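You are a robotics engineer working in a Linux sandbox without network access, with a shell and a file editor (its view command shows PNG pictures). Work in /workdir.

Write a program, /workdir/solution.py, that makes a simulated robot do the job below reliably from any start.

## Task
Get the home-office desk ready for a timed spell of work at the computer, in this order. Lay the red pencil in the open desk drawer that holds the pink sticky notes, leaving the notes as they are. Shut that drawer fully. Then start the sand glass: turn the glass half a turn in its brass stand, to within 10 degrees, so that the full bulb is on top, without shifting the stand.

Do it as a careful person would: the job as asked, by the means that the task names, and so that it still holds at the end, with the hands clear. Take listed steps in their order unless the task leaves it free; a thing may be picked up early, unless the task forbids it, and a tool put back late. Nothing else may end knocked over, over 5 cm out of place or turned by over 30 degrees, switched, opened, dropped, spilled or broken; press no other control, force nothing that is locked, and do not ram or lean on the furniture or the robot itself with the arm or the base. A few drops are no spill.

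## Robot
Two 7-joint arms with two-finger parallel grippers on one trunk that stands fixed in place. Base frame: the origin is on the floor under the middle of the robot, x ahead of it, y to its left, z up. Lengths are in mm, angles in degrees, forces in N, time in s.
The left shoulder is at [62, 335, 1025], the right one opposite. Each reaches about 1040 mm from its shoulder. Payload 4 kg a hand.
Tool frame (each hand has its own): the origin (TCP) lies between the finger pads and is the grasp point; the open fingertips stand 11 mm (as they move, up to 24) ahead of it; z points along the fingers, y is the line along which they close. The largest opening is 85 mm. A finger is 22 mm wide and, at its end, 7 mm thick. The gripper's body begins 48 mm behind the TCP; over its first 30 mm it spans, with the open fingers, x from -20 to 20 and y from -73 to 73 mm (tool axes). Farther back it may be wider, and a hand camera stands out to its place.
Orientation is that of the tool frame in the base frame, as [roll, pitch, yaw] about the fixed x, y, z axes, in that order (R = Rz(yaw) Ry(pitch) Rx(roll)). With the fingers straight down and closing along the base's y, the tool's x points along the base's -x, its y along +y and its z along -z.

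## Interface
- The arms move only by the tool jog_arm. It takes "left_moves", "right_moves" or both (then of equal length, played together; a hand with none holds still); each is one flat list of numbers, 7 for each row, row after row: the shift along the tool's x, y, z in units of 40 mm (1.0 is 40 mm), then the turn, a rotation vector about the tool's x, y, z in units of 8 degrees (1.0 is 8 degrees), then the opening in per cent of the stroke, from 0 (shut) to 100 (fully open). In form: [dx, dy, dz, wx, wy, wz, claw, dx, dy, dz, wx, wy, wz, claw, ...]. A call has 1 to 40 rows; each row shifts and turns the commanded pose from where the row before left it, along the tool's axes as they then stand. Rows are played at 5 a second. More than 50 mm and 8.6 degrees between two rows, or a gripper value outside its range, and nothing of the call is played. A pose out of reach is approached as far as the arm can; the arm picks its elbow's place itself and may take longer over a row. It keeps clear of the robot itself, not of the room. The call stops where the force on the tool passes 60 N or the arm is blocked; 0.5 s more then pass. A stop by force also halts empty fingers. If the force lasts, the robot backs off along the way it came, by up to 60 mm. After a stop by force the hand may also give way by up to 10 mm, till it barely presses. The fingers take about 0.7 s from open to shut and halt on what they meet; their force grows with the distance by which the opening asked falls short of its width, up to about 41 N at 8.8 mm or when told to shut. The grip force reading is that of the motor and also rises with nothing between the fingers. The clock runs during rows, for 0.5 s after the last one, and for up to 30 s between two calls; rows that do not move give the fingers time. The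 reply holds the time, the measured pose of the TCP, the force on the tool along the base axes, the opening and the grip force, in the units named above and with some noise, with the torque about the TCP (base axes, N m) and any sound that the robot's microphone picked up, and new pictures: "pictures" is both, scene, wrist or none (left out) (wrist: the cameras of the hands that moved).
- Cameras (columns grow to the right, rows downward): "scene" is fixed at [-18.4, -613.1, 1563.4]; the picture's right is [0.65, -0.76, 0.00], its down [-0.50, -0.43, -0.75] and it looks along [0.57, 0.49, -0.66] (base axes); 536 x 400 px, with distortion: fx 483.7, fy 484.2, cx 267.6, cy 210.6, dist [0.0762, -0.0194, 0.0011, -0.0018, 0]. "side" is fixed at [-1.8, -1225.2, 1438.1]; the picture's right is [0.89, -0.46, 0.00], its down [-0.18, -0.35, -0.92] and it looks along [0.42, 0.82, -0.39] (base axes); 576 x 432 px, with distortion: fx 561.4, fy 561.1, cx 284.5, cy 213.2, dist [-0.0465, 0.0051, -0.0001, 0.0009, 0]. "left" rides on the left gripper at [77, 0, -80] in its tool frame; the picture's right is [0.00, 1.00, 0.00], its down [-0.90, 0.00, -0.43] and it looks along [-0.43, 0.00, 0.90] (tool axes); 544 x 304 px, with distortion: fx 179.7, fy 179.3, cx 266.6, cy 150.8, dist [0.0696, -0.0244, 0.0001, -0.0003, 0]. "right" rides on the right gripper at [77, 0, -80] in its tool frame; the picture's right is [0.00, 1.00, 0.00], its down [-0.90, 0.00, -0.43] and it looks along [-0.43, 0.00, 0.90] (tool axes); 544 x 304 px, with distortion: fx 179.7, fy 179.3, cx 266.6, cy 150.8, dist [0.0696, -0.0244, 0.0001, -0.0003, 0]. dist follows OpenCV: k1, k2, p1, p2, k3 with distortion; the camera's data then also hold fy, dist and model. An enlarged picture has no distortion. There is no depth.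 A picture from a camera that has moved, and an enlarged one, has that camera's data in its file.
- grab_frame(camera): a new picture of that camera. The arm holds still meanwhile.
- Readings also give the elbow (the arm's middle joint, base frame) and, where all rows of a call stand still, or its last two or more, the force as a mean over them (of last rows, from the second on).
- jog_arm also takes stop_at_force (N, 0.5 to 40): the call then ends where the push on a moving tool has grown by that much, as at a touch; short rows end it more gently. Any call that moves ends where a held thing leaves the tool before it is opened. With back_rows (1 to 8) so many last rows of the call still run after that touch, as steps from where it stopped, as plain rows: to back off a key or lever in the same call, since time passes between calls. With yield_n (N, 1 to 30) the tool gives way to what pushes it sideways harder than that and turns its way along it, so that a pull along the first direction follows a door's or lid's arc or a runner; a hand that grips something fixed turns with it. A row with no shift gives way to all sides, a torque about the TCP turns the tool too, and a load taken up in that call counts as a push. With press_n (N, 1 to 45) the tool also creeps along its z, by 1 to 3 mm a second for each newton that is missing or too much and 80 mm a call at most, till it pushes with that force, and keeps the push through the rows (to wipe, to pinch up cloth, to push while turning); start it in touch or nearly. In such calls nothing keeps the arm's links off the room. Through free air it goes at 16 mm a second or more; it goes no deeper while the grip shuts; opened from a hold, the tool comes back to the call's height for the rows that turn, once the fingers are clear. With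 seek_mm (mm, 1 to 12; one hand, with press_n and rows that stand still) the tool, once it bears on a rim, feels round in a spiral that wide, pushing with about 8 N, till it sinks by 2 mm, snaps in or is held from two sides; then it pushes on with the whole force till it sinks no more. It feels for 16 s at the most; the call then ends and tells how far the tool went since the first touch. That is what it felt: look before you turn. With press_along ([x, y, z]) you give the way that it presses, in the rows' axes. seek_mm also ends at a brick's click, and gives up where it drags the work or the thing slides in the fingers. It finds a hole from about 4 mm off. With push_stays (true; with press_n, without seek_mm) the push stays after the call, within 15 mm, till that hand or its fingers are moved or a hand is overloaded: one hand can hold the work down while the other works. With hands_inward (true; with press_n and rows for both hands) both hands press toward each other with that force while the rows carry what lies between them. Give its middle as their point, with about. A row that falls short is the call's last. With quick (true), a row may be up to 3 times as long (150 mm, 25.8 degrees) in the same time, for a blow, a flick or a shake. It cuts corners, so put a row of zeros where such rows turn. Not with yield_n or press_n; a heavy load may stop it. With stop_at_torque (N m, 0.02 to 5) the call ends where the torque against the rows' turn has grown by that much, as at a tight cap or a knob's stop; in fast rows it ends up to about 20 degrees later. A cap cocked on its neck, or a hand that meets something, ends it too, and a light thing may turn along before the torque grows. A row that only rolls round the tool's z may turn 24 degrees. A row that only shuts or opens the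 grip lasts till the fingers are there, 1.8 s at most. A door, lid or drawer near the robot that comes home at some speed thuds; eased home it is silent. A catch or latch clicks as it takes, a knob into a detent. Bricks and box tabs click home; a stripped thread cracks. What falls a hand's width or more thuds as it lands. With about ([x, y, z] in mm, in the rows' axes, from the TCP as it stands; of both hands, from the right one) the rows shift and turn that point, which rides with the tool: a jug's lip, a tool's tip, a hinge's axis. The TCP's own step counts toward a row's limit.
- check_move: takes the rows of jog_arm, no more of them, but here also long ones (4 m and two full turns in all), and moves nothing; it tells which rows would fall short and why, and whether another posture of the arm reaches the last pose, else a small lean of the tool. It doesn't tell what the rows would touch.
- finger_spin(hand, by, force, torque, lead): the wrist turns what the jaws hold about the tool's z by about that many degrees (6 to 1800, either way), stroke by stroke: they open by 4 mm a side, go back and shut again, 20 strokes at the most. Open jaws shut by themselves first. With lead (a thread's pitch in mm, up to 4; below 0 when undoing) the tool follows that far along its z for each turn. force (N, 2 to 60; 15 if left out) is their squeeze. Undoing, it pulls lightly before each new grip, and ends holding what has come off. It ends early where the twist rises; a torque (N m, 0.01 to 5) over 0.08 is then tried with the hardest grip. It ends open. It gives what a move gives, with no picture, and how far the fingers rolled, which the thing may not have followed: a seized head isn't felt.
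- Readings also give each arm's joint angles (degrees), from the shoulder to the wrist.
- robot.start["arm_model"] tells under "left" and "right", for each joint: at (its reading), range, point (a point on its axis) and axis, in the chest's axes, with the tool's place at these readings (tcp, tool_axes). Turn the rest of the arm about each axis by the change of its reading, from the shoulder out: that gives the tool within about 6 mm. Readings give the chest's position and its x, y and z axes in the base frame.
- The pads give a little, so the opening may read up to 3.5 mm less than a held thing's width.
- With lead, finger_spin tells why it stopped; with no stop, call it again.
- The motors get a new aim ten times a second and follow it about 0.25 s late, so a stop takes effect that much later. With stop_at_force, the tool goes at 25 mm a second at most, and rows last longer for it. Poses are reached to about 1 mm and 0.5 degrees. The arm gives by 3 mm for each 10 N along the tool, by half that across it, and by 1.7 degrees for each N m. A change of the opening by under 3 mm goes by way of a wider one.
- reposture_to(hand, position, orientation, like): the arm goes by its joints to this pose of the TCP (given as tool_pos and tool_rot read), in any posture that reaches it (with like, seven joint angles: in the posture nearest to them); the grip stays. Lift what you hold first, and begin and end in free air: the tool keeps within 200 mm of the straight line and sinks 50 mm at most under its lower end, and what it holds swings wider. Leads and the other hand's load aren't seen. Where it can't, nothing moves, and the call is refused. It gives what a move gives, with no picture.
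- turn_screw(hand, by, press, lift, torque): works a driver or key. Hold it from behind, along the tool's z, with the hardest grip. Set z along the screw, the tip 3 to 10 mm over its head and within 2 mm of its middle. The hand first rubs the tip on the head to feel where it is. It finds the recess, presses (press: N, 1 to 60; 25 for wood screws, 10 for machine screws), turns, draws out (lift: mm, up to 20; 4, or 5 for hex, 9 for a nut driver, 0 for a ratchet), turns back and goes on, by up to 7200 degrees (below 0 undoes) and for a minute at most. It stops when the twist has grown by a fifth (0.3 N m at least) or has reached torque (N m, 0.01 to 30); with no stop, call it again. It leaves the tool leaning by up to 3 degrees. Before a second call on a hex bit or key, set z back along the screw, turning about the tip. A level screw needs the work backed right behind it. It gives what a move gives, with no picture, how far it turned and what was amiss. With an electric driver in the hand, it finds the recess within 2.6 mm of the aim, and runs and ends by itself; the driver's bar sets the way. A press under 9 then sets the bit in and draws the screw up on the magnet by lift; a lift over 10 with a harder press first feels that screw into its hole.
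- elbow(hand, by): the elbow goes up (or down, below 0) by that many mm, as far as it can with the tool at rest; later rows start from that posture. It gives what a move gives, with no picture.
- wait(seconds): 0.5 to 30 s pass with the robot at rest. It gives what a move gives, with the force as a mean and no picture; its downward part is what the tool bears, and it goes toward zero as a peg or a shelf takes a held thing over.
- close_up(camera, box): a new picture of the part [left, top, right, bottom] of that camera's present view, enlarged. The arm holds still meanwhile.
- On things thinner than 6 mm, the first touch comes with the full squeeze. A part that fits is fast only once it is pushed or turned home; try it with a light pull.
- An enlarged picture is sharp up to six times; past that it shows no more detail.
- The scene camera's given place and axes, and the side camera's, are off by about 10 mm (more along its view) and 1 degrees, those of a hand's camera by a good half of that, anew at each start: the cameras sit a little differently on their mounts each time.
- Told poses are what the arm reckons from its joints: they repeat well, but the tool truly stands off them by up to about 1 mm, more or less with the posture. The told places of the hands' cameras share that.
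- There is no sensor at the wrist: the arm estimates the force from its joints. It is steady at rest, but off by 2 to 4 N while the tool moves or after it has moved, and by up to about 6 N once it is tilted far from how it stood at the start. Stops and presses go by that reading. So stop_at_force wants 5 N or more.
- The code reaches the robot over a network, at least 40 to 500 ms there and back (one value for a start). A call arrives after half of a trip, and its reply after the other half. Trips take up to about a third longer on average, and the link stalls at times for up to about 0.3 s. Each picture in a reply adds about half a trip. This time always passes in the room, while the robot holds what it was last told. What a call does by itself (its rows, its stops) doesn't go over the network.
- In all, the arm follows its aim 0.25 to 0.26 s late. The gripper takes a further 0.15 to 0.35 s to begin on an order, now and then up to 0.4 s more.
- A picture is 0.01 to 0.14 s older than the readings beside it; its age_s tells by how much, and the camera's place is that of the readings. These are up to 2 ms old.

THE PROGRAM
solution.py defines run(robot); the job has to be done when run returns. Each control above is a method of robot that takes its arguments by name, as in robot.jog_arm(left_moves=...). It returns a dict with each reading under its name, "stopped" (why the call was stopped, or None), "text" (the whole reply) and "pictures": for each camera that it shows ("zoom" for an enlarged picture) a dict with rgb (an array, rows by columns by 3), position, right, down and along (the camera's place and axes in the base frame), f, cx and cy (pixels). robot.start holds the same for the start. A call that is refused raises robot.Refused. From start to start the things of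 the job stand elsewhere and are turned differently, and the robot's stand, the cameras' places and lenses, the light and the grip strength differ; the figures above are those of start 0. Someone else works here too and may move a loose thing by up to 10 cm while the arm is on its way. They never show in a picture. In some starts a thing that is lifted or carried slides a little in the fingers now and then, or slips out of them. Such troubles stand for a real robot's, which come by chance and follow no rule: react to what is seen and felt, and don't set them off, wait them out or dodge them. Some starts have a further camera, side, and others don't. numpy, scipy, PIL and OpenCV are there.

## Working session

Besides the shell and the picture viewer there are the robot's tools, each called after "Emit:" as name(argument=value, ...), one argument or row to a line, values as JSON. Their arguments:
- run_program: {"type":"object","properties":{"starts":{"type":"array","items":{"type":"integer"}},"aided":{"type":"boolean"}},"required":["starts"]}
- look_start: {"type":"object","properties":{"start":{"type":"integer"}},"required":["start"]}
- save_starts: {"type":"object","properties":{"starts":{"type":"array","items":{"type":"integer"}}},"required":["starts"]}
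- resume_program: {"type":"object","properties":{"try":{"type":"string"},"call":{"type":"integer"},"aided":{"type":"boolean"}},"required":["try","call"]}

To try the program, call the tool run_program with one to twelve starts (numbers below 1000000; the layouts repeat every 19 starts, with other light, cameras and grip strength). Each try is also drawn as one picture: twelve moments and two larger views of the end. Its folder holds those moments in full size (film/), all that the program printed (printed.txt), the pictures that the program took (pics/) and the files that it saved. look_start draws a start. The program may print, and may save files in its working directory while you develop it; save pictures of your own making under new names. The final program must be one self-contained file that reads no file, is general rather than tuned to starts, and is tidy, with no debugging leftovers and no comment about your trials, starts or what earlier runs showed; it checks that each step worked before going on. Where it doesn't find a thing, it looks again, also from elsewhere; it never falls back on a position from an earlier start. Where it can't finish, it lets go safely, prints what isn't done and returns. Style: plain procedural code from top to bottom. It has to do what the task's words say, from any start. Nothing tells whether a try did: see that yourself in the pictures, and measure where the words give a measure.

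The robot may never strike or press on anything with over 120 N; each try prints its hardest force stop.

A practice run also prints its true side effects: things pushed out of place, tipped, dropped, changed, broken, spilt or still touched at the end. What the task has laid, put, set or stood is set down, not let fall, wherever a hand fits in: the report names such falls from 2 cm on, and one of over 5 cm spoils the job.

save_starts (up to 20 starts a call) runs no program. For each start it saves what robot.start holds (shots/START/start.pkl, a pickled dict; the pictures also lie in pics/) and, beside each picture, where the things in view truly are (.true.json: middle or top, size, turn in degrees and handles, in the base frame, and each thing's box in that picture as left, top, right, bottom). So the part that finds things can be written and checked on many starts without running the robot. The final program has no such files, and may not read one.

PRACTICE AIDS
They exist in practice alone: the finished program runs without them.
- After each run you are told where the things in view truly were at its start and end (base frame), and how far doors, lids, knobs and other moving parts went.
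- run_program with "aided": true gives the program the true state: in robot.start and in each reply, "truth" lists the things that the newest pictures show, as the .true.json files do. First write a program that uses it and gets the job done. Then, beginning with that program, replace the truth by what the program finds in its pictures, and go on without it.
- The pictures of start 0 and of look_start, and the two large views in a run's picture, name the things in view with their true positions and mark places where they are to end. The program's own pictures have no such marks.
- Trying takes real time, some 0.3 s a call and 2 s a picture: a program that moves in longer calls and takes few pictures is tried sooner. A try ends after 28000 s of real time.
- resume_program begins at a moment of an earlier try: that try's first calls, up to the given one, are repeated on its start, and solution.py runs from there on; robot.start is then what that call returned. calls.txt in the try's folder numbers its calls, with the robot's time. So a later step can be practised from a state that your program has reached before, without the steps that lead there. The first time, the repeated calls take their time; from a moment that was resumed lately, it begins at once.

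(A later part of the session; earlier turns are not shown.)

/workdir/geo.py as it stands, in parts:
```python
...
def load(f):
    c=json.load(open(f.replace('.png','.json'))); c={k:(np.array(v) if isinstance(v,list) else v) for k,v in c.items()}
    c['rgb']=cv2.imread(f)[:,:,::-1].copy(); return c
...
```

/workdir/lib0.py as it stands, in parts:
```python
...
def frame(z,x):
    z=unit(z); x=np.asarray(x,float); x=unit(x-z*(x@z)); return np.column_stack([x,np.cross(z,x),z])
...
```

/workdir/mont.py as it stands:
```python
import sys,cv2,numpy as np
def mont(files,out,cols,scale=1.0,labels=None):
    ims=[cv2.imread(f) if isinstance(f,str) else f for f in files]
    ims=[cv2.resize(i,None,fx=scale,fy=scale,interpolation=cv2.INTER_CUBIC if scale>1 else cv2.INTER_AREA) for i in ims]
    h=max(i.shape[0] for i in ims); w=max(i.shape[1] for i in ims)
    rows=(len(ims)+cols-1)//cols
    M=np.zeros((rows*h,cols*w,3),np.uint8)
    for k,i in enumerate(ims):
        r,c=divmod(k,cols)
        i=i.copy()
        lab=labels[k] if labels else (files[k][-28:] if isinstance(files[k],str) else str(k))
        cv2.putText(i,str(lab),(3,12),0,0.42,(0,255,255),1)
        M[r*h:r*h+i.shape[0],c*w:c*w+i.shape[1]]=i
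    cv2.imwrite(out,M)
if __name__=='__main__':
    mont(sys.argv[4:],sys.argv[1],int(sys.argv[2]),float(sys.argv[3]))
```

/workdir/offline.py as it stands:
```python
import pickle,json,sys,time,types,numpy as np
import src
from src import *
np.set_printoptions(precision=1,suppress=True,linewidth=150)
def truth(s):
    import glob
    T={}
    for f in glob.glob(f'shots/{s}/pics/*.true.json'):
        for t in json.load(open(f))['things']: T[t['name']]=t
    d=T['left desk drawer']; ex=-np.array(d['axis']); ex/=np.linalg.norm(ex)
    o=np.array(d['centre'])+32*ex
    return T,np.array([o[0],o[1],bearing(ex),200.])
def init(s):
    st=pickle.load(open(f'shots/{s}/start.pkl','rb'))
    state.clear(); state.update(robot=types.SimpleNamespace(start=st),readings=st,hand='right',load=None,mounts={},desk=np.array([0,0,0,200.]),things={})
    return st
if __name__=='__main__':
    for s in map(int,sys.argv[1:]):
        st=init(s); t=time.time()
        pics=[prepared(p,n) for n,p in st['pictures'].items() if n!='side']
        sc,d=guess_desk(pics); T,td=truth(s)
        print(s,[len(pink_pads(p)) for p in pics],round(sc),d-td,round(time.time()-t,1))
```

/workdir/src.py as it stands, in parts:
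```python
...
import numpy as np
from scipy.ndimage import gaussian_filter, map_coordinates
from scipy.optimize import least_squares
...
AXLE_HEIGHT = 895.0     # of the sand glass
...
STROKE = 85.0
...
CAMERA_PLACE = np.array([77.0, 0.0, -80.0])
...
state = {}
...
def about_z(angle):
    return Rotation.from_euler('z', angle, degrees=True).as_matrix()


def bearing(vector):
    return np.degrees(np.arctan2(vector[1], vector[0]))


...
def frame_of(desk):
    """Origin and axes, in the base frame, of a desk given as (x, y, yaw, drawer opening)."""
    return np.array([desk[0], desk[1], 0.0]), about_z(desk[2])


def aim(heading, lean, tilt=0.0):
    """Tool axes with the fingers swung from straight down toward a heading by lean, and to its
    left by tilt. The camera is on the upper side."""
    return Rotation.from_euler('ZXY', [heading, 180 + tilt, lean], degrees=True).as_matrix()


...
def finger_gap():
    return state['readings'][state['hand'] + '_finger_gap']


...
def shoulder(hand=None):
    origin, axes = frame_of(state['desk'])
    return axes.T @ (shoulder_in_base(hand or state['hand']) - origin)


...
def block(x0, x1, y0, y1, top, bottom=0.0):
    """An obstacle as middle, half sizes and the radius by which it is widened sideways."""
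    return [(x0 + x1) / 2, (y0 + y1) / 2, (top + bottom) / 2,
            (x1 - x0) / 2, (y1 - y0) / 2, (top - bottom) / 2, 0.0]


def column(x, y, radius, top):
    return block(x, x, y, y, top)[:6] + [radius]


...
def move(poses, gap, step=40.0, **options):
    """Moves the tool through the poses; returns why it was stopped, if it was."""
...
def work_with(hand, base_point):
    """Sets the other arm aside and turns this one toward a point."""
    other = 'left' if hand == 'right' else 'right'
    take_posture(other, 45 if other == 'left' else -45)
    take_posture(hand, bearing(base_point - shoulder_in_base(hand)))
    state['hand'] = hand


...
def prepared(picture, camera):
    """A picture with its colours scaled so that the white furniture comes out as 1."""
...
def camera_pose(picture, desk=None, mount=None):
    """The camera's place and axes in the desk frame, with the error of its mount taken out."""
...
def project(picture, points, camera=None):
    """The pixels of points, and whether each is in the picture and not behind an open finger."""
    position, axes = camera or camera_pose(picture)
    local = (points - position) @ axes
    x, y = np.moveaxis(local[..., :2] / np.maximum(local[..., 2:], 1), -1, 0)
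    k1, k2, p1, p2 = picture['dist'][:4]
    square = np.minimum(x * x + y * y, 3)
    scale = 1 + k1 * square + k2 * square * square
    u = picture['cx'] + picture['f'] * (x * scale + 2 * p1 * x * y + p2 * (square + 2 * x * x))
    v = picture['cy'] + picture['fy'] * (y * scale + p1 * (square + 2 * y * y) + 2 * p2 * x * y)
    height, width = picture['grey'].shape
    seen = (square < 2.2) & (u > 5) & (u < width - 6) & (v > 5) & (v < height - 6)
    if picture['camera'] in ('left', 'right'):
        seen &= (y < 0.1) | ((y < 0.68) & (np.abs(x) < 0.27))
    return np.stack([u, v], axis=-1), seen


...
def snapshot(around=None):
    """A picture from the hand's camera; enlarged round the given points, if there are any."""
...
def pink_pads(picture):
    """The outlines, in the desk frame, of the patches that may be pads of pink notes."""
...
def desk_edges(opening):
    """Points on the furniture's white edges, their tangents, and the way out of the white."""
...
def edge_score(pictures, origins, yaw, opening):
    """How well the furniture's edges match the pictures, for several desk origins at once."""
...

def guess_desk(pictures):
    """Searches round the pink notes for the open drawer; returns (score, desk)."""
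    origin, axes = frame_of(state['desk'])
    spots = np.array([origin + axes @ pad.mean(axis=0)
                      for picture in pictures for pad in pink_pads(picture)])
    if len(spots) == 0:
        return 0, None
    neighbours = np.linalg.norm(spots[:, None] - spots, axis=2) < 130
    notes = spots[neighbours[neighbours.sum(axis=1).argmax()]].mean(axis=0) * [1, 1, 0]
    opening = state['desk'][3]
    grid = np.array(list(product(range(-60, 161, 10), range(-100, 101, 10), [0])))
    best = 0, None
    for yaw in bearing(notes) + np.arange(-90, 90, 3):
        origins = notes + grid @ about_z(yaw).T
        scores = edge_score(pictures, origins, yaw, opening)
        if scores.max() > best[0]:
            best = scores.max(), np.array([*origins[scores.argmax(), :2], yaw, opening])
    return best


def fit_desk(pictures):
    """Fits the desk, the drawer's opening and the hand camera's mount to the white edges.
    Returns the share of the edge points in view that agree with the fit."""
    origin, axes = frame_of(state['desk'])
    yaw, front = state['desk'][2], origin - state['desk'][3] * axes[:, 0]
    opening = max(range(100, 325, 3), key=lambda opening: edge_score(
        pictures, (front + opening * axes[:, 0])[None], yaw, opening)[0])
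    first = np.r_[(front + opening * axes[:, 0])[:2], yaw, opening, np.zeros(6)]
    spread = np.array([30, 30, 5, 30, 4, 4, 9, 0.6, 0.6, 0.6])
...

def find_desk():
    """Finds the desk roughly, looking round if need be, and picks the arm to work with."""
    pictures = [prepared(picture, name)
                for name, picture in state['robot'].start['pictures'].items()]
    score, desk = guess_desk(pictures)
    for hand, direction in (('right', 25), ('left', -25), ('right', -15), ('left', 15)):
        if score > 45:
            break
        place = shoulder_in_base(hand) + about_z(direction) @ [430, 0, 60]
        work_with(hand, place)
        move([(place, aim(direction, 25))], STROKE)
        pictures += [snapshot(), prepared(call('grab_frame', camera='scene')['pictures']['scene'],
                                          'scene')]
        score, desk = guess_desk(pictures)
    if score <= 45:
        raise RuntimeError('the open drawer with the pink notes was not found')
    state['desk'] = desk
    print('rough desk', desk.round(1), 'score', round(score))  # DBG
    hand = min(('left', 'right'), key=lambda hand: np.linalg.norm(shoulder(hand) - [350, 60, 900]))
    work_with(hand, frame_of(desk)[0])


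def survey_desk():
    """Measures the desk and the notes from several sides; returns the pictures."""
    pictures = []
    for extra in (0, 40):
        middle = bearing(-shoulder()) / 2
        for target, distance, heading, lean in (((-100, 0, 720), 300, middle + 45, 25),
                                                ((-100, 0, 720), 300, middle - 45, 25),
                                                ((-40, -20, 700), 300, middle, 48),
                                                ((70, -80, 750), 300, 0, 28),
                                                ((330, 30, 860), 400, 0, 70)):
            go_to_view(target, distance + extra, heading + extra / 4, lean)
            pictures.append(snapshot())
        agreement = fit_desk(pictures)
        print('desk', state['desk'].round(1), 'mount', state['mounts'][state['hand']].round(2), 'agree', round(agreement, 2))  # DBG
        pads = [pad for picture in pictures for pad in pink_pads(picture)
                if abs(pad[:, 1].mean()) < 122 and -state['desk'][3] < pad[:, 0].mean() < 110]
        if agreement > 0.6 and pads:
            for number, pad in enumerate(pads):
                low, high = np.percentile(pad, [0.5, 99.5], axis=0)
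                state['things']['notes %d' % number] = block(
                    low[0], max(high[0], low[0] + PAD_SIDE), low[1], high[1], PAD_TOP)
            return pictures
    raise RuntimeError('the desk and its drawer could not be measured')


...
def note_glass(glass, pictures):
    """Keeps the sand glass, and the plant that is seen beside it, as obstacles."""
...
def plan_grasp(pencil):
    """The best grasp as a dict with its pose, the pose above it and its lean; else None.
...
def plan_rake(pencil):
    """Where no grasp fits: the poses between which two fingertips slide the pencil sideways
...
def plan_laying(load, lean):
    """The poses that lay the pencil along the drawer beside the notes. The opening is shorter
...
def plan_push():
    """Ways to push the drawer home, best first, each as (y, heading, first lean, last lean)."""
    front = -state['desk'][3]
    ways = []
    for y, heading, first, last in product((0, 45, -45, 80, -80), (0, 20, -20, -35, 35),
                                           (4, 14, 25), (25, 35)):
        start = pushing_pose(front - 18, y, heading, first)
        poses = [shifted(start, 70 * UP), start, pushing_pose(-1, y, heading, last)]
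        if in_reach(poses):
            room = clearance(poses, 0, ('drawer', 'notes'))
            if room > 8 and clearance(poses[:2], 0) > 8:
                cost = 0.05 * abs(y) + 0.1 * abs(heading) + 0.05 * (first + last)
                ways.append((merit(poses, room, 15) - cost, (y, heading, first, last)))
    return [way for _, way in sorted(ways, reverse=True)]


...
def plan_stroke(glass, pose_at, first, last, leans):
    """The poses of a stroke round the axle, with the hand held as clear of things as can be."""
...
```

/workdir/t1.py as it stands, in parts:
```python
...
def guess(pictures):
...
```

```bash
cd /workdir; python3 - <<'EOF'
import re
s=open('src.py').read()
a=s.index('def guess_desk(pictures):'); b=s.index('def fit_desk(pictures):')
s=s[:a]+'''def guess_desk(pictures, notes):
    """Searches round the pink notes for the open drawer. Returns the desk, and by what factor
    it matches better than any desk that stands at another angle."""
    opening, steps = state['desk'][3], np.arange(-110, 111, 10)
    grid = np.array(list(product(steps + 50, steps, [0])))
    guesses = []
    for yaw in bearing(notes) + np.arange(-90, 90, 3):
        origins = notes * [1, 1, 0] + grid @ about_z(yaw).T
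        scores = 0
        for picture in pictures:        # each camera may be off in a way of its own
            own = edge_score([picture], origins, yaw, opening).reshape(len(steps), -1)
            scores = scores + (0.75 * maximum_filter(own, 5) + 0.25 * own).ravel()
        guesses.append((scores.max(), np.array([*origins[scores.argmax(), :2], yaw, opening])))
    score, desk = max(guesses, key=lambda guess: guess[0])
    rival = max(score for score, other in guesses if abs(other[2] - desk[2]) > 20)
    return desk, score / max(rival, 30)


'''+s[b:]
a=s.index('def find_desk():'); b=s.index('def survey_desk():')
s=s[:a]+'''def look_down_on(point, heading):
    """A picture from above a point, with the hand kept as high as it stood at the start."""
    axes = aim(heading, 25)
    position = point - axes @ CAMERA_PLACE
    position[2] = 1100
    move([(position, axes)], STROKE)
    return snapshot()


def nearer_hand(point):
    return min(('left', 'right'), key=lambda hand: np.linalg.norm(shoulder(hand) - point))


def find_notes(pictures):
    """The place of the pink notes, looking round if need be; adds to the pictures."""
    for hand, direction in (('right', 25), ('left', -25), ('right', -15), ('left', 15), (None, 0)):
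        spots = np.array([pad.mean(axis=0) for picture in pictures for pad in pink_pads(picture)])
        if len(spots):
            together = np.linalg.norm(spots[:, None] - spots, axis=2) < 130
            return spots[together[together.sum(axis=1).argmax()]].mean(axis=0)
        if hand:
            place = shoulder(hand) + about_z(direction) @ [480, 0, 0]
            work_with(hand, place)
            pictures.append(look_down_on(place, direction))
    raise RuntimeError('the pink notes were not found')


def find_desk():
    """Finds the desk roughly and picks the arm to work with. Until then the desk frame is the
    base frame."""
    pictures = [prepared(picture, name)
                for name, picture in state['robot'].start['pictures'].items()]
    notes = find_notes(pictures)
    work_with(nearer_hand(notes), notes)
    heading = bearing(notes - shoulder())
    for back, aside in ((30, 0), (110, -70), (110, 70), (0, -60)):
        pictures.append(look_down_on(notes + about_z(heading) @ [-back, aside, 0], heading))
        desk, lead = guess_desk(pictures, notes)
        print('rough desk', desk.round(1), 'lead', round(lead, 2))  # DBG
        if lead > 1.3:
            state['desk'] = desk
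            hand = nearer_hand([350, 60, AXLE_HEIGHT])
            if hand != state['hand']:
                work_with(hand, notes)
            return
    raise RuntimeError('the open drawer with the pink notes was not found')


'''+s[b:]
s=s.replace("from scipy.ndimage import gaussian_filter, map_coordinates","from scipy.ndimage import gaussian_filter, map_coordinates, maximum_filter")
open('src.py','w').write(s)
EOF
cat > t2.py <<'EOF'
from offline import *
def setup(s):
    st=init(s); T,d=truth(s); state['desk']=d.copy()
    o,a=frame_of(d); L=lambda p:a.T@(np.array(p,float)-o)
    state['hand']=nearer_hand([350,60,895])
    g=L(T['sand glass frame']['pivot']); g[1]=L(T['sand glass frame']['centre'])[1]
    glass=np.array([g[0],g[1],0,0.])
    note_glass(glass,[])
    state['things']['plant']=column(g[0]-68,g[1]-80,42,870)
    state['things']['notes 0']=block(-128,-52,-38,38,647)
    state['things']['notes 1']=block(-65,31,33,122,647)
    p=T['pencil']; yaw=np.radians(p['yaw']-d[2])
    pencil={'middle':L(p['centre']),'direction':np.array([np.cos(yaw),np.sin(yaw),0]),'length':139,'level':750.}
    return pencil,glass
if __name__=='__main__':
  for s in map(int,sys.argv[1:]):
    pencil,glass=setup(s); t=time.time()
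    g=plan_grasp(pencil)
    print('==',s,state['hand'],shoulder(),pencil['middle'],round(bearing(pencil['direction'])),g and g['dbg'],round(time.time()-t,1)); t=time.time()
    if g:
        pos,ax=g['pose']; load=(ax.T@(pencil['middle']-pos)*[1,0,1],ax.T@pencil['direction'])
        try: plan_laying(load,g['lean'])
        except RuntimeError as e: print('  !!',e)
    else:
        r=plan_rake(pencil); print('  rake',r and (r[0][0],r[1][0]))
    print('  t',round(time.time()-t,1),'push',plan_push()[:2],round(time.time()-t,1))
    for f,a,b,l in((on_bar,-6,78,(55,60,64,68,72)),(on_bulb,69,176,(55,50,45,60,65))):
        try: plan_stroke(glass,f,a,b,l)
        except RuntimeError as e: print('  !!',e)
EOF
python3 t2.py $(seq 0 18) | grep -v 'plant rel'
```

```text
== 0 right [-473.4  -87.2 1024.7] [ 10.  27. 754.] -82 (-82, 15, 0, 0, np.float64(76.2), 527) 0.0
  lay 102 -76 -14 room 14.4 way 12.6 (38, 0.2, 692)
  t 1.2 push [(80, 0, 4, 35), (80, 20, 4, 35)] 1.3
  stroke on_bar -6 78 (0, 55, np.float64(40.4), 669)
  stroke on_bulb 69 176 (-16, 50, np.float64(14.4), 615)
== 1 left [-311.3  342.8 1024.8] [176.6 -31.8 754. ] 156 (-24, 15, 0, 0, np.float64(41.6), 540) 0.0
  lay 102 -76 -14 room 14.4 way 12.6 (38, 0.2, 692)
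  t 1.2 push [(0, 0, 4, 35), (0, 0, 14, 35)] 1.9
  stroke on_bar -6 78 (0, 55, np.float64(36.3), 559)
  stroke on_bulb 69 176 (-28, 45, np.float64(23.0), 491)
== 2 left [-424.3  331.5 1025. ] [128. -79. 754.] -136 (44, 15, 0, 0, np.float64(66.2), 690) 0.0
  lay 102 -76 -14 room 14.4 way 12.6 (38, 0.2, 692)
  t 1.3 push [(0, 0, 4, 35), (0, 0, 14, 35)] 2.0
  stroke on_bar -6 78 (0, 55, np.float64(41.5), 627)
  stroke on_bulb 69 176 (-16, 50, np.float64(14.4), 537)
== 3 right [-523.1  -36.6 1024.6] [ 115. -149.  754.] 11 (11, 15, 0, 30, np.float64(12.2), 603) 0.0
  lay 114 -55 0 room 11.3 way 15.9 (38, 0.2, 692)
  t 1.3 push [(0, 0, 4, 35), (45, 0, 4, 35)] 1.6
  stroke on_bar -6 78 (0, 55, np.float64(53.8), 666)
  stroke on_bulb 69 176 (-28, 45, np.float64(23.0), 656)
== 4 left [-309.1  691.8 1024.7] [113.  -57.3 754. ] -156 None 0.0
  rake None
  t 0.4 push [(0, 0, 4, 35), (45, 0, 4, 35)] 0.7
  stroke on_bar -6 78 (-20, 64, np.float64(36.9), 680)
  stroke on_bulb 69 176 (-28, 45, np.float64(23.0), 674)
== 5 left [-476.5  282.4 1024.7] [  38. -238.  754.] -95 (-95, 22, 0, 30, np.float64(6.2), 678) 0.1
  lay 114 -67 -8 room 13.0 way 16.0 (38, 0.2, 692)
  t 1.2 push [(0, 0, 4, 35), (0, 0, 14, 35)] 1.8
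  stroke on_bar -6 78 (-24, 55, np.float64(24.5), 673)
  stroke on_bulb 69 176 (-24, 55, np.float64(24.9), 569)
== 6 left [-431.   330.6 1024.9] [151. 142. 754.] 165 None 0.1
  rake (array([154.3, 154.2, 776. ]), array([141.1, 105. , 776. ]))
  t 0.0 push [(0, 0, 4, 35), (0, 0, 14, 35)] 0.6
  stroke on_bar -6 78 (-12, 55, np.float64(22.3), 639)
  stroke on_bulb 69 176 (-24, 55, np.float64(24.9), 538)
== 7 left [-429.4  331.9 1024.8] [ 60. -80. 754.] -21 (-21, 15, 0, 0, np.float64(72.5), 567) 0.0
  lay 102 -76 -14 room 14.4 way 12.6 (38, 0.2, 692)
  t 1.0 push [(0, 0, 4, 35), (0, 0, 14, 35)] 1.5
  stroke on_bar -6 78 (-12, 55, np.float64(22.3), 638)
  stroke on_bulb 69 176 (-24, 55, np.float64(24.9), 537)
== 8 left [-523.2  229.8 1024.8] [147. 115. 754.] -86 (-86, 15, 0, 30, np.float64(19.5), 679) 0.0
  lay 114 -55 0 room 11.3 way 15.9 (38, 0.2, 692)
  t 0.9 push [(0, 0, 4, 35), (0, 0, 14, 35)] 1.3
  stroke on_bar -6 78 (0, 55, np.float64(44.4), 680)
  stroke on_bulb 69 176 (-28, 45, np.float64(23.0), 633)
== 9 right [-427.8 -239.2 1024.9] [140. -28. 754.] -54 (-54, 15, 0, 0, np.float64(37.1), 600) 0.0
  lay 102 -76 -14 room 14.4 way 12.6 (38, 0.2, 692)
  t 0.9 push [(0, 0, 4, 35), (45, 0, 4, 35)] 1.3
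  stroke on_bar -6 78 (0, 55, np.float64(53.8), 654)
  stroke on_bulb 69 176 (-28, 45, np.float64(23.0), 676)
== 10 right [-424.1 -237.5 1024.7] [167. 122. 754.] -26 (-26, 15, 3, 30, np.float64(16.4), 656) 0.1
  lay 114 -55 0 room 11.3 way 15.9 (38, 0.2, 692)
  t 1.1 push [(0, 0, 4, 35), (45, 0, 4, 35)] 1.4
  stroke on_bar -6 78 (0, 60, np.float64(36.1), 676)
  stroke on_bulb 69 176 (-20, 55, np.float64(17.9), 656)
== 11 right [-381.  -186.6 1024.8] [156. -66. 754.] -90 (-90, 15, 0, 0, np.float64(57.8), 589) 0.0
  lay 102 -76 -14 room 14.4 way 12.4 (-38, 0.2, 692)
  t 0.8 push [(80, 0, 4, 35), (80, 0, 14, 35)] 0.9
  stroke on_bar -6 78 (0, 55, np.float64(36.1), 634)
  stroke on_bulb 69 176 (-28, 45, np.float64(23.0), 648)
== 12 left [-363.2  342.9 1024.8] [156.8 -36.1 754. ] 149 (-31, 15, 0, 0, np.float64(65.6), 566) 0.0
  lay 102 -76 -14 room 14.4 way 12.6 (38, 0.2, 692)
  t 1.0 push [(0, 0, 4, 35), (0, 0, 14, 35)] 1.4
  stroke on_bar -6 78 (0, 55, np.float64(42.0), 578)
  stroke on_bulb 69 176 (-16, 50, np.float64(14.4), 486)
== 13 left [-431.   330.6 1024.8] [178.  35. 754.] -93 (-93, 15, 0, 0, np.float64(58.5), 658) 0.0
  lay 102 -76 -14 room 14.4 way 12.6 (38, 0.2, 692)
  t 0.9 push [(0, 0, 4, 35), (0, 0, 14, 35)] 1.4
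  stroke on_bar -6 78 (-24, 55, np.float64(23.5), 642)
  stroke on_bulb 69 176 (-24, 55, np.float64(24.9), 542)
== 14 left [-427.   232.3 1024.7] [ 97.  57. 754.] 168 (-12, 15, 0, 0, np.float64(67.2), 477) 0.0
  lay 102 -76 -14 room 14.4 way 12.6 (38, 0.2, 692)
  t 1.1 push [(0, 0, 4, 35), (-45, 0, 4, 35)] 1.4
  stroke on_bar -6 78 (-24, 55, np.float64(24.5), 619)
  stroke on_bulb 69 176 (-24, 55, np.float64(24.9), 512)
== 15 right [-471.8   18.6 1024.9] [163. -80. 754.] 10 (10, 15, 0, 0, np.float64(22.0), 570) 0.0
  lay 102 -76 -14 room 14.4 way 12.6 (38, 0.2, 692)
  t 1.1 push [] 1.1
  stroke on_bar -6 78 (0, 55, np.float64(53.1), 610)
  stroke on_bulb 69 176 (-28, 45, np.float64(23.0), 593)
== 16 right [-529.7 -237.6 1024.8] [214.  -2. 754.] -107 (73, 30, -6, 30, np.float64(11.5), 662) 0.0
  lay 145 -82 -20 room 13.2 way 12.3 (55, 0.2, 692)
  t 1.0 push [(0, 0, 4, 35), (0, 0, 14, 35)] 1.5
  stroke on_bar -6 78 (-8, 72, np.float64(18.8), 713)
  stroke on_bulb 69 176 (-20, 60, np.float64(23.2), 690)
== 17 right [-529.7 -238.5 1024.5] [133. -23. 754.] -29 (-29, 15, 0, 0, np.float64(59.3), 649) 0.0
  lay 102 -76 -14 room 14.4 way 12.6 (38, 0.2, 692)
  t 1.1 push [(0, 0, 4, 35), (0, 0, 14, 35)] 1.6
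  stroke on_bar -6 78 (4, 72, np.float64(28.2), 698)
  stroke on_bulb 69 176 (-20, 55, np.float64(20.9), 715)
== 18 right [-530.3 -237.1 1025. ] [142. -33. 754.] -9 (-9, 15, 0, 0, np.float64(67.4), 633) 0.0
  lay 102 -76 -14 room 14.4 way 12.6 (38, 0.2, 692)
  t 1.1 push [(0, 0, 4, 35), (0, 0, 14, 35)] 1.6
  stroke on_bar -6 78 (8, 72, np.float64(28.3), 716)
  stroke on_bulb 69 176 (-12, 60, np.float64(14.6), 702)
```

```bash
cd /workdir; python3 - <<'EOF'
s=open('src.py').read()
s=s.replace("""product((0, 45, -45, 80, -80), (0, 20, -20, -35, 35),
                                           (4, 14, 25), (25, 35)):""","""product((0, 45, -45, 90, -90), (0, 20, -20, -35, 35),
                                           (-6, 4, 14, 25), (25, 35)):""")
s=s.replace("cost = 0.05 * abs(y) + 0.1 * abs(heading) + 0.05 * (first + last)","cost = 0.05 * abs(y) + 0.1 * abs(heading) + 0.05 * abs(first - 10)")
open('src.py','w').write(s)
EOF
python3 t2.py 0 11 15 | grep push; cp src.py solution.py
```

```text
  t 1.4 push [(0, 0, -6, 35), (45, 0, -6, 35)] 1.8
  t 1.2 push [(45, 0, -6, 35), (90, 0, 14, 35)] 1.7
  t 1.4 push [(0, 0, -6, 35), (45, 0, -6, 35)] 1.6
```

Emit:
run_program(
  starts=[7],
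  aided=true,
)

```text
start 7: the program crashed; ended at 129 s after 54 calls; force stops 0; side effects: none; picture: runs/006_start7/film.png
truly, at the start (base frame, mm): pencil middle [547.0, -77.0, 754.0], turned -21.0 degrees; left desk drawer floor top [455.0, 3.0, 637.0], turned -90.0 degrees; left desk drawer middle [455.0, 3.0, 656.0], slid to 200.0 (shut 0.0, open 320.0); sand glass frame middle [854.0, 46.0, 895.0], turned to 0.0 degrees (shut 0.0, open 180.0)
truly, at the end (base frame, mm): pencil middle [614.0, -75.0, 641.0], turned 0.0 degrees; left desk drawer middle [655.0, 3.0, 656.0], slid to -0.0 (shut 0.0, open 320.0); sand glass frame middle [854.0, 46.0, 895.0], turned to 0.0 degrees (shut 0.0, open 180.0); ctrl key middle [574.0, -202.0, 761.0], slid to -0.0 (shut 0.0, open 2.0); sticky notes middle [590.0, 0.0, 642.0], turned -90.0 degrees; shift key middle [594.0, -212.0, 761.0], slid to -0.0 (shut 0.0, open 2.0); alt key middle [574.0, -227.0, 761.0], slid to -0.0 (shut 0.0, open 2.0); caps key middle [615.0, -207.0, 761.0], slid to -0.0 (shut 0.0, open 2.0); tab key middle [635.0, -205.0, 761.0], slid to -0.0 (shut 0.0, open 2.0); z key middle [594.0, -244.0, 761.0], slid to -0.0 (shut 0.0, open 2.0); one key middle [656.0, -200.0, 761.0], slid to -0.0 (shut 0.0, open 2.0); a key middle [615.0, -234.0, 761.0], slid to -0.0 (shut 0.0, open 2.0); q key middle [635.0, -229.0, 761.0], slid to -0.0 (shut 0.0, open 2.0); two key middle [656.0, -219.0, 761.0], slid to -0.0 (shut 0.0, open 2.0); x key middle [594.0, -263.0, 761.0], slid to -0.0 (shut 0.0, open 2.0); s key middle [615.0, -254.0, 761.0], slid to -0.0 (shut 0.0, open 2.0)
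truly, parts that move: left desk drawer slides from 0 (shut) to 320 (open) mm: 200 at the start, -0 to 200 on the way, -0 at the end; sand glass frame turns from 0 (shut) to 180 (open) degrees: 0 at the start, 0 to 0 on the way, 0 at the end; number pad clear key slides from 0 (shut) to 2 (open) mm: -0 at the start, -0 to -0 on the way, -0 at the end; ctrl key slides from 0 (shut) to 2 (open) mm: -0 at the start, -0 to -0 on the way, -0 at the end; alt key slides from 0 (shut) to 2 (open) mm: -0 at the start, -0 to -0 on the way, -0 at the end; shift key slides from 0 (shut) to 2 (open) mm: -0 at the start, -0 to -0 on the way, -0 at the end; caps key slides from 0 (shut) to 2 (open) mm: -0 at the start, -0 to -0 on the way, -0 at the end; z key slides from 0 (shut) to 2 (open) mm: -0 at the start, -0 to -0 on the way, -0 at the end
': array([-84.76853369, -79.53156142, 641.        ]), 'direction': array([-0.99995966,  0.00898231, -0.        ]), 'length': np.float64(133.42796555651995), 'level': 637.0}
push 0 0 14 35
   short by [-7.2 -0.8 -1.7] [88.5, 68.2, 51.1, 116.2, -120.6, 17.0, 49.7]
   stopped jog_arm stopped in row 6 (left hand): the force on the tool changed by as much as was asked; the commanded pose now lies on the row's line, as far along as the tool got [-3.5, 0.0, 0.9]
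  reached -17.6 [-3.5, 0.0, 0.9]
push 0 0 14 35
   stopped jog_arm stopped in row 20 (left hand): the force on the tool changed by as much as was asked; the commanded pose now lies on the row's line, as far along as the tool got [-1.0, -0.9, 0.9]
  reached -17.2 [-1.0, -0.9, 0.9]
push 0 0 14 35
   stopped jog_arm stopped in row 21 (left hand): the force on the tool changed by as much as was asked; the commanded pose now lies on the row's line, as far along as the tool got [0.2, -3.2, -0.6]
  reached -17.2 [0.2, -3.2, -0.6]
Stopped: the drawer does not shut. Not done: shut the drawer; turn the sand glass.
Traceback (most recent call last):
  File "solution.py", line 1213, in run
    shut_drawer()
    ~~~~~~~~~~~^^
  File "solution.py", line 1085, in shut_drawer
    raise RuntimeError('the drawer does not shut')
RuntimeError: the drawer does not shut

During handling of the above exception, another exception occurred:

Traceback (most recent call last):
  File "solution.py", line 1219, in run
    let_go()
    ~~~~~~^^
  File "solution.py", line 1198, in let_go
    move([(position - 60 * axes[:, 2] + 40 * UP, axes)], max(finger_gap(), 0), stop_at_force=15)
    ~~~~^^^^^^^^^^^^^^^^^^^^^^^^^^^^^^^^^^^^^^^^^^^^^^^^^^^^^^^^^^^^^^^^^^^^^^^^^^^^^^^^^^^^^^^^
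  File "solution.py", line 236, in move
    stopped = call('jog_arm', **{state['hand'] + '_moves': rows}, **options)['stopped']
              ~~~~^^^^^^^^^^^^^^^^^^^^^^^^^^^^^^^^^^^^^^^^^^^^^^^^^^^^^^^^^^
  File "solution.py", line 216, in call
    reply = getattr(state['robot'], control)(**arguments)
Refused: 100.11764705882354 is not a number from 0 to 100
```

```bash
cd /workdir; cat runs/006_start7/printed.txt | head -50; cat runs/006_start7/calls.txt | cut -c1-150; ls runs/006_start7/pics | tr '\n' ' '
```

```text
rough desk [486.3   0.5  -1.6 200. ] lead 2.14
   short by [-2.1 -0.   0.5] [56.3, 26.3, 6.5, 116.8, -69.1, -47.8, 35.4]
desk [505.3   3.5   0.  217. ] mount [ 2.21 -1.81  1.96 -0.05 -0.02  0.12] agree 0.99
spot glass [336.   45.8  -2.8 -13.8] 0.58
plant rel []
pencil [ 51.4 -83.6 754. ] base [556.8 -80.1 754. ] 159.0 135 (-21, 15, 0, 0, np.float64(65.8), 576)
  seen [552.4 -78.7 754. ] 159.1 137
   stopped jog_arm stopped in row 10 (left hand): the force on the tool changed by as much as was asked; the commanded pose now lies on the row's line, as far along as the tool got [0.5, -0.3, -1.0]
  touch at 0.9
  gap 7.7
  lay 102 -79 -14 room 11.8 way 15.4 (38, 0.2, 692)
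  slide 0.1
  lay 102 -79 -14 room 11.8 way 15.4 (38, 0.2, 692)
   stopped jog_arm stopped in row 13 (left hand): the force on the tool changed by as much as was asked; the commanded pose now lies on the row's line, as far along as the tool got [-0.9, -2.1, 1.7]
  laid at 0.1 6.7
after laying {'middle': array([-84.76853369, -79.53156142, 641.        ]), 'direction': array([-0.99995966,  0.00898231, -0.        ]), 'length': np.float64(133.42796555651995), 'level': 637.0}
push 0 0 14 35
   short by [-7.2 -0.8 -1.7] [88.5, 68.2, 51.1, 116.2, -120.6, 17.0, 49.7]
   stopped jog_arm stopped in row 6 (left hand): the force on the tool changed by as much as was asked; the commanded pose now lies on the row's line, as far along as the tool got [-3.5, 0.0, 0.9]
  reached -17.6 [-3.5, 0.0, 0.9]
push 0 0 14 35
   stopped jog_arm stopped in row 20 (left hand): the force on the tool changed by as much as was asked; the commanded pose now lies on the row's line, as far along as the tool got [-1.0, -0.9, 0.9]
  reached -17.2 [-1.0, -0.9, 0.9]
push 0 0 14 35
   stopped jog_arm stopped in row 21 (left hand): the force on the tool changed by as much as was asked; the commanded pose now lies on the row's line, as far along as the tool got [0.2, -3.2, -0.6]
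  reached -17.2 [0.2, -3.2, -0.6]
Stopped: the drawer does not shut. Not done: shut the drawer; turn the sand glass.
Traceback (most recent call last):
  File "solution.py", line 1213, in run
    shut_drawer()
    ~~~~~~~~~~~^^
  File "solution.py", line 1085, in shut_drawer
    raise RuntimeError('the drawer does not shut')
RuntimeError: the drawer does not shut

During handling of the above exception, another exception occurred:

Traceback (most recent call last):
  File "solution.py", line 1219, in run
    let_go()
    ~~~~~~^^
  File "solution.py", line 1198, in let_go
    move([(position - 60 * axes[:, 2] + 40 * UP, axes)], max(finger_gap(), 0), stop_at_force=15)
    ~~~~^^^^^^^^^^^^^^^^^^^^^^^^^^^^^^^^^^^^^^^^^^^^^^^^^^^^^^^^^^^^^^^^^^^^^^^^^^^^^^^^^^^^^^^^
  File "solution.py", line 236, in move
    stopped = call('jog_arm', **{state['hand'] + '_moves': rows}, **options)['stopped']
1 8.0 s reposture_to
2 16.5 s reposture_to
3 17.6 s jog_arm
4 17.8 s grab_frame
5 28.2 s jog_arm
6 28.4 s grab_frame
7 31.7 s jog_arm
8 31.9 s grab_frame
9 36.4 s jog_arm
10 36.6 s grab_frame
11 39.3 s jog_arm
12 39.5 s grab_frame
13 41.6 s jog_arm
14 41.8 s grab_frame
15 46.3 s jog_arm
16 48.2 s elbow
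17 48.4 s grab_frame
18 49.8 s jog_arm
19 52.8 s jog_arm
20 54.6 s jog_arm
21 55.9 s jog_arm
22 59.7 s jog_arm
23 59.9 s grab_frame
24 62.5 s jog_arm
25 69.6 s jog_arm
26 73.0 s jog_arm
27 73.9 s jog_arm
28 75.6 s jog_arm
29 78.4 s jog_arm
30 80.6 s jog_arm
31 80.8 s grab_frame
32 83.6 s jog_arm
33 84.6 s elbow
34 84.7 s check_move
35 86.2 s jog_arm
36 95.8 s jog_arm
37 97.7 s jog_arm
38 100.0 s jog_arm
39 101.7 s jog_arm
40 104.0 s jog_arm
41 105.0 s elbow
42 105.1 s check_move
43 106.6 s jog_arm
44 111.3 s jog_arm
45 113.6 s jog_arm
46 115.3 s jog_arm
47 117.7 s jog_arm
48 118.7 s elbow
49 118.8 s check_move
50 120.4 s jog_arm
51 125.4 s jog_arm
52 127.7 s jog_arm
53 128.9 s jog_arm
000_left.json 000_left.png 000_right.json 000_right.png 000_scene.json 000_scene.png 000_side.json 000_side.png 006_left.json 006_left.png 009_left.json 009_left.png 011_left.json 011_left.png 014_left.json 014_left.png 016_left.json 016_left.png 019_left.json 019_left.png 023_left.json 023_left.png 031_left.json 031_left.png 042_left.json 042_left.png 
```

View /workdir/runs/006_start7/film.png

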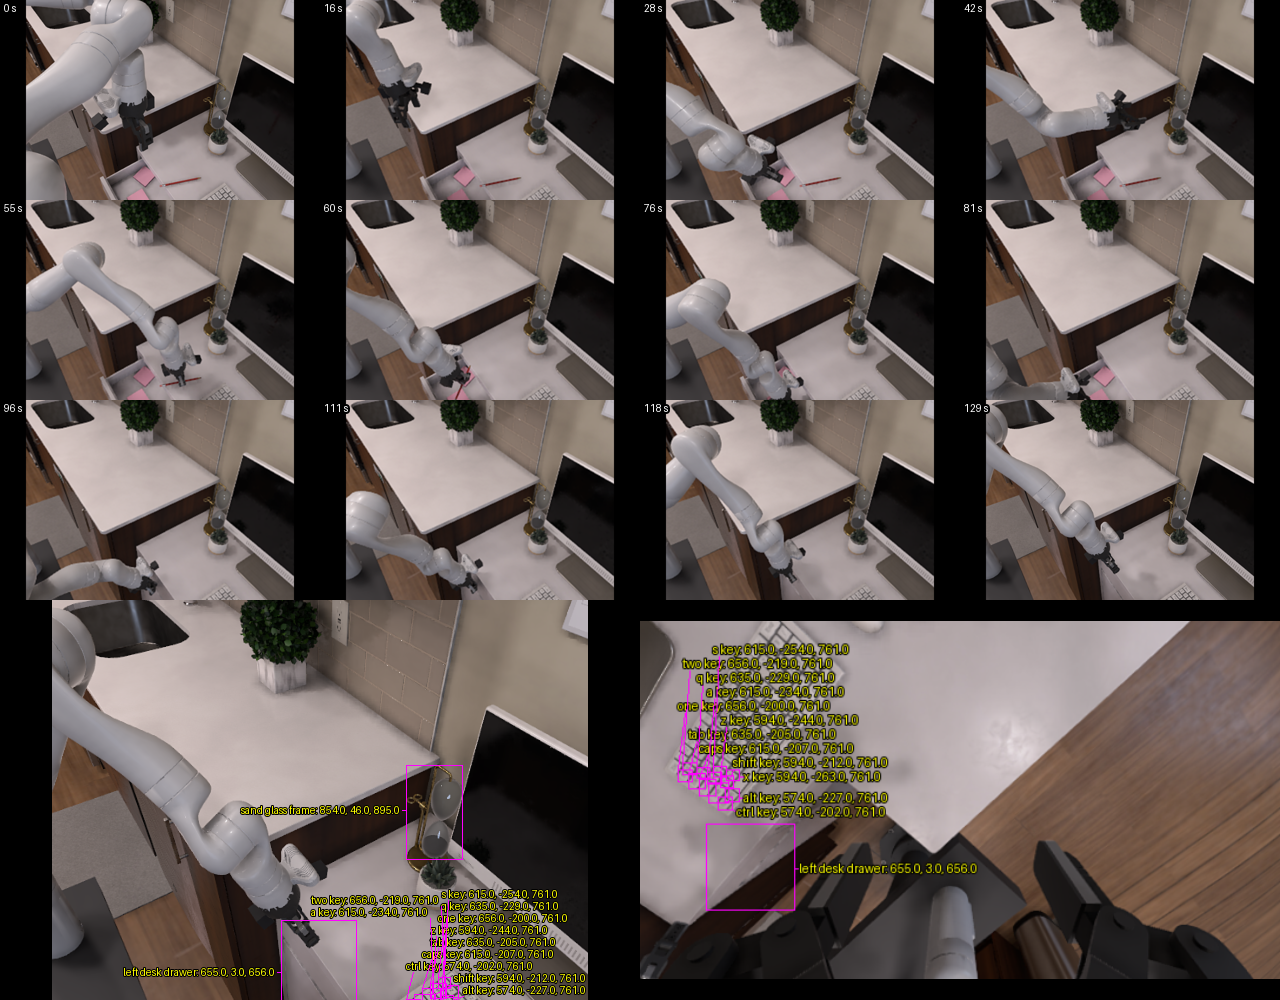

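```bash
cd /workdir; cat runs/006_start7/pics/009_left.json | head -c 700; cat >> offline.py <<'EOF'
EOF
cat > off2.py <<'EOF'
from offline import *
import glob,os
from mont import mont
def loadpic(f):
    j=json.load(open(f[:-4]+'.json'))
    j={k:(np.array(v) if isinstance(v,list) else v) for k,v in j.items()}
    j['rgb']=cv2.imread(f)[:,:,::-1].copy()
    return j
def runpics(run,hand):
    out={}
    for f in sorted(glob.glob(f'runs/{run}/pics/*.png')):
        n=os.path.basename(f)[:-4]
        cam=n.split('_')[1]
        out[n]=prepared(loadpic(f),hand if cam=='zoom' else cam)
    return out
def overlay(p,pts,scale=2,col=(0,255,0),im=None):
    if im is None: im=cv2.resize(p['rgb'][:,:,::-1].astype(np.uint8),None,fx=scale,fy=scale,interpolation=cv2.INTER_CUBIC)
    px,seen=project(p,pts)
    for (u,v),s in zip(px,seen):
        if abs(u)<3000 and abs(v)<3000: cv2.circle(im,(int(round((u+.5)*scale-.5)),int(round((v+.5)*scale-.5))),1,col if s else (0,0,255),-1)
    return im
EOF
cat > t3.py <<'EOF'
from off2 import *
init(7); state['hand']='left'
P=runpics('006_start7','left')
state['desk']=np.array([487,3,0,200.]); state['mounts']['left']=np.array([2.21,-1.81,1.96,-0.05,-0.02,0.12])
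ks=[k for k in P if not k.startswith('000')]
mont([overlay(P[k],desk_edges(200)[0],1.5) for k in ks[:6]],'v/a.png',2,1,ks)
EOF
python3 t3.py
```

```text
{"position": [388.9, 4.9, 1020.0], "right": [0.4297, -0.903, 0.0073], "down": [-0.903, -0.4296, 0.0069], "along": [-0.0031, -0.0096, -1.0], "f": 179.7, "cx": 266.6, "cy": 150.8, "fy": 179.3, "dist": [0.0696, -0.0244, 0.0001, -0.0003, 0], "model": "radial", "age_s": 0.032}
```

View /workdir/v/a.png

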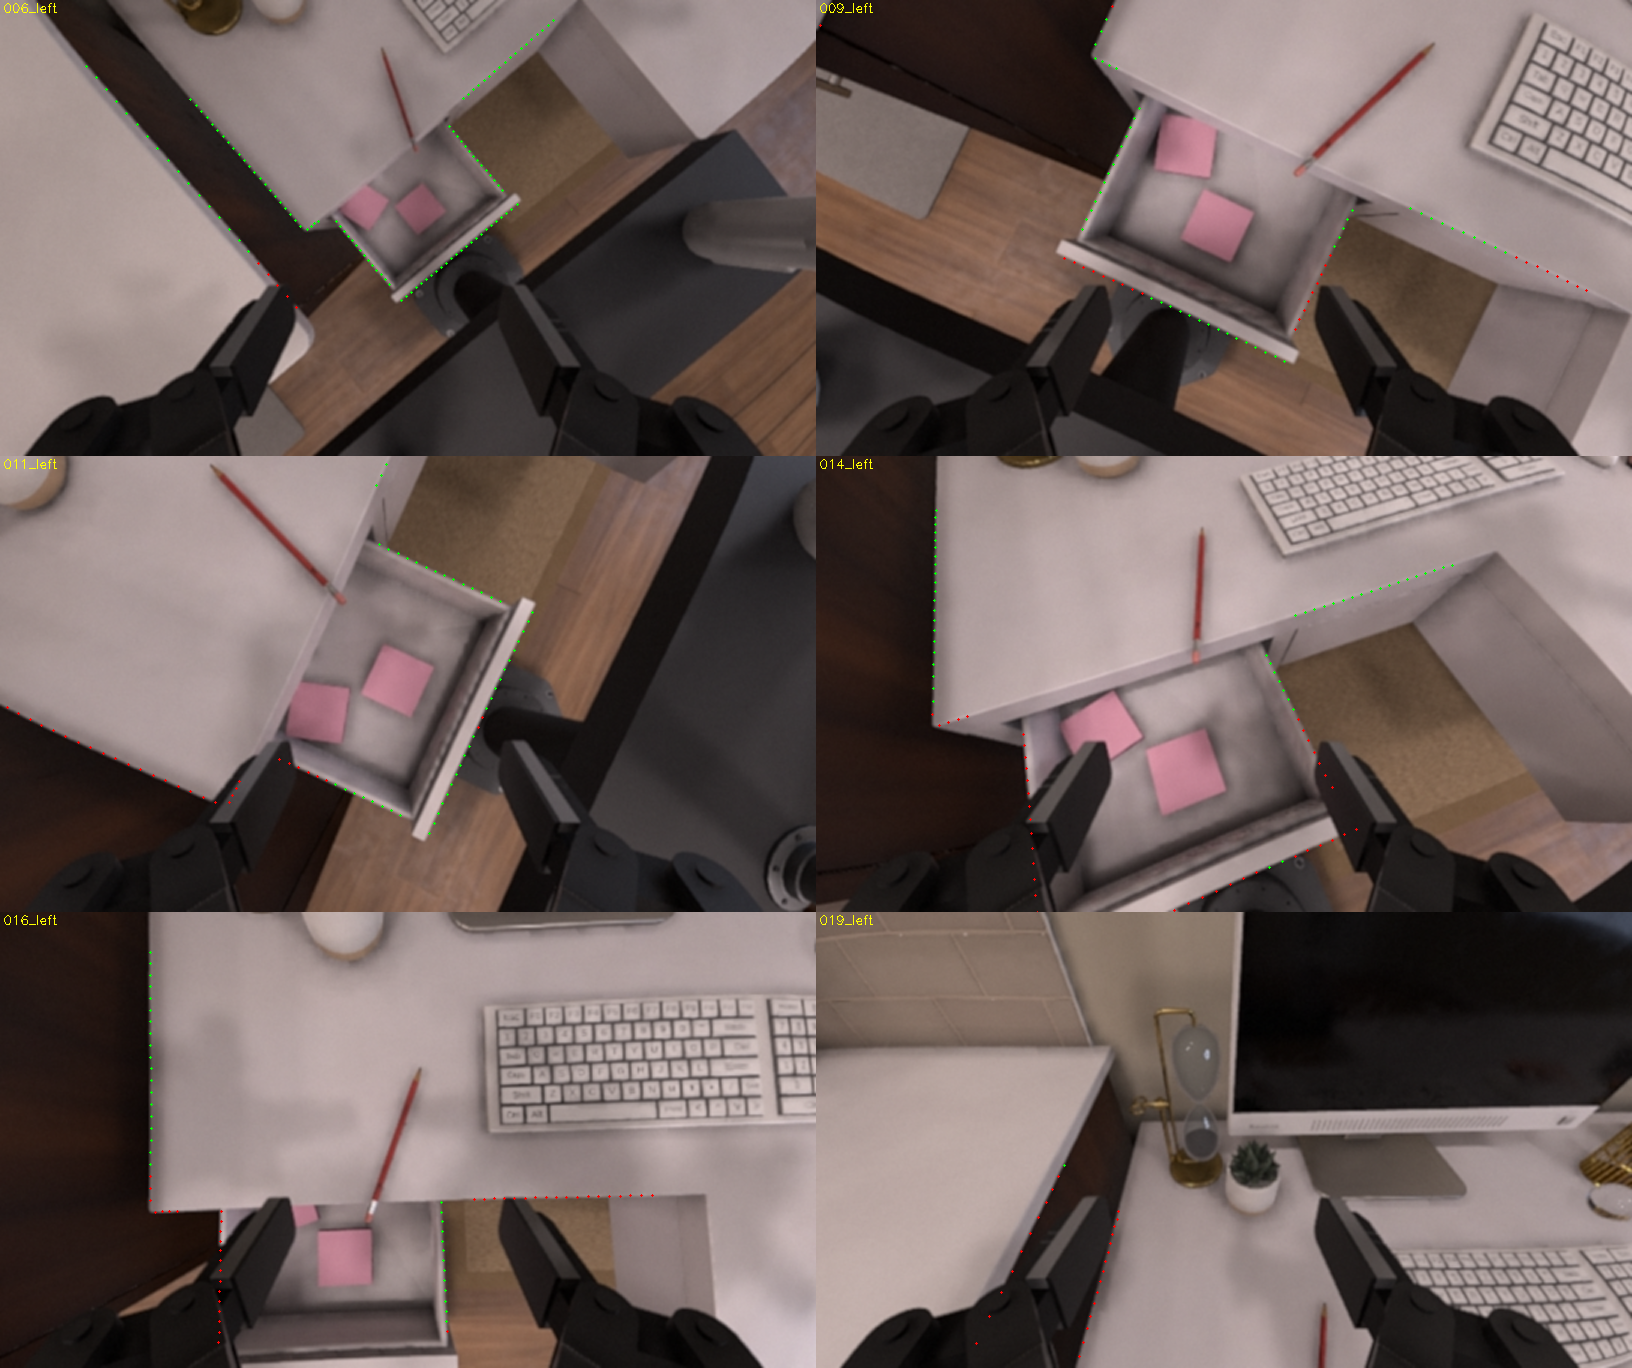

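```bash
cd /workdir; python3 - <<'EOF'
s=open('src.py').read()
s=s.replace("seen &= (y < 0.1) | ((y < 0.68) & (np.abs(x) < 0.27))","seen &= y < np.where(np.abs(x) < 0.27, 0.68, np.clip(np.abs(x) - 0.45, 0.14, 0.52))")
s=s.replace("((70, -80, 750), 300, 0, 28),","((40, -80, 750), 300, 0, 16),")
s=s.replace("max(finger_gap(), 0), stop_at_force=15)","np.clip(finger_gap(), 0, STROKE),\n         stop_at_force=15)")
open('src.py','w').write(s)
EOF
cat > t4.py <<'EOF'
from off2 import *
ims=[];lab=[]
def add(p,l,pt):
    px=project(p,np.array(pt,float))[0]; u,v=px.astype(int)
    d=np.linalg.norm(camera_pose(p)[0]-pt); r=int(p['f']*90/d)
    c=p['colour'][max(v-r,0):v+r,max(u-r,0):u+r]
    if c.size==0: return
    red,green,blue=np.moveaxis(gaussian_filter(c,(1,1,0)),2,0)
    k=(green-red)/(green+red+0.1)
    a=cv2.resize((np.clip(c,0,1)**0.7*255).astype(np.uint8)[:,:,::-1],(200,200),interpolation=cv2.INTER_CUBIC)
    b=cv2.resize(np.clip(k*1500+64,0,255).astype(np.uint8),(200,200),interpolation=cv2.INTER_NEAREST)
    ims.append(np.hstack([a,cv2.cvtColor(b,cv2.COLOR_GRAY2BGR)])); lab.append(l+' %.3f'%k.max())
init(7); state['hand']='left'
P=runpics('006_start7','left')
state['desk']=np.array([487,3,0,200.]); state['mounts']['left']=np.array([2.21,-1.81,1.96,-0.05,-0.02,0.12])
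add(P['019_left'],'7',(367-68,43-80,830))
for s in (4,5,12,15,16):
    init(s); T,d=truth(s); state['desk']=d
    o,D,g,hand,log=pickle.load(open(f'runs/005_start{s}/log.pkl','rb'))
    oo,a=frame_of(d); G=a.T@(np.array(T['sand glass frame']['centre'])-oo)
    n=0
    for tag,pic,tr,pose in log:
        if tag=='glass' and n<3: add(prepared(pic,hand),str(s),(G[0]-68,G[1]-80,830)); n+=1
mont(ims,'v/a.png',4,1,lab)
EOF
python3 t4.py
```

```text
(no output)
```

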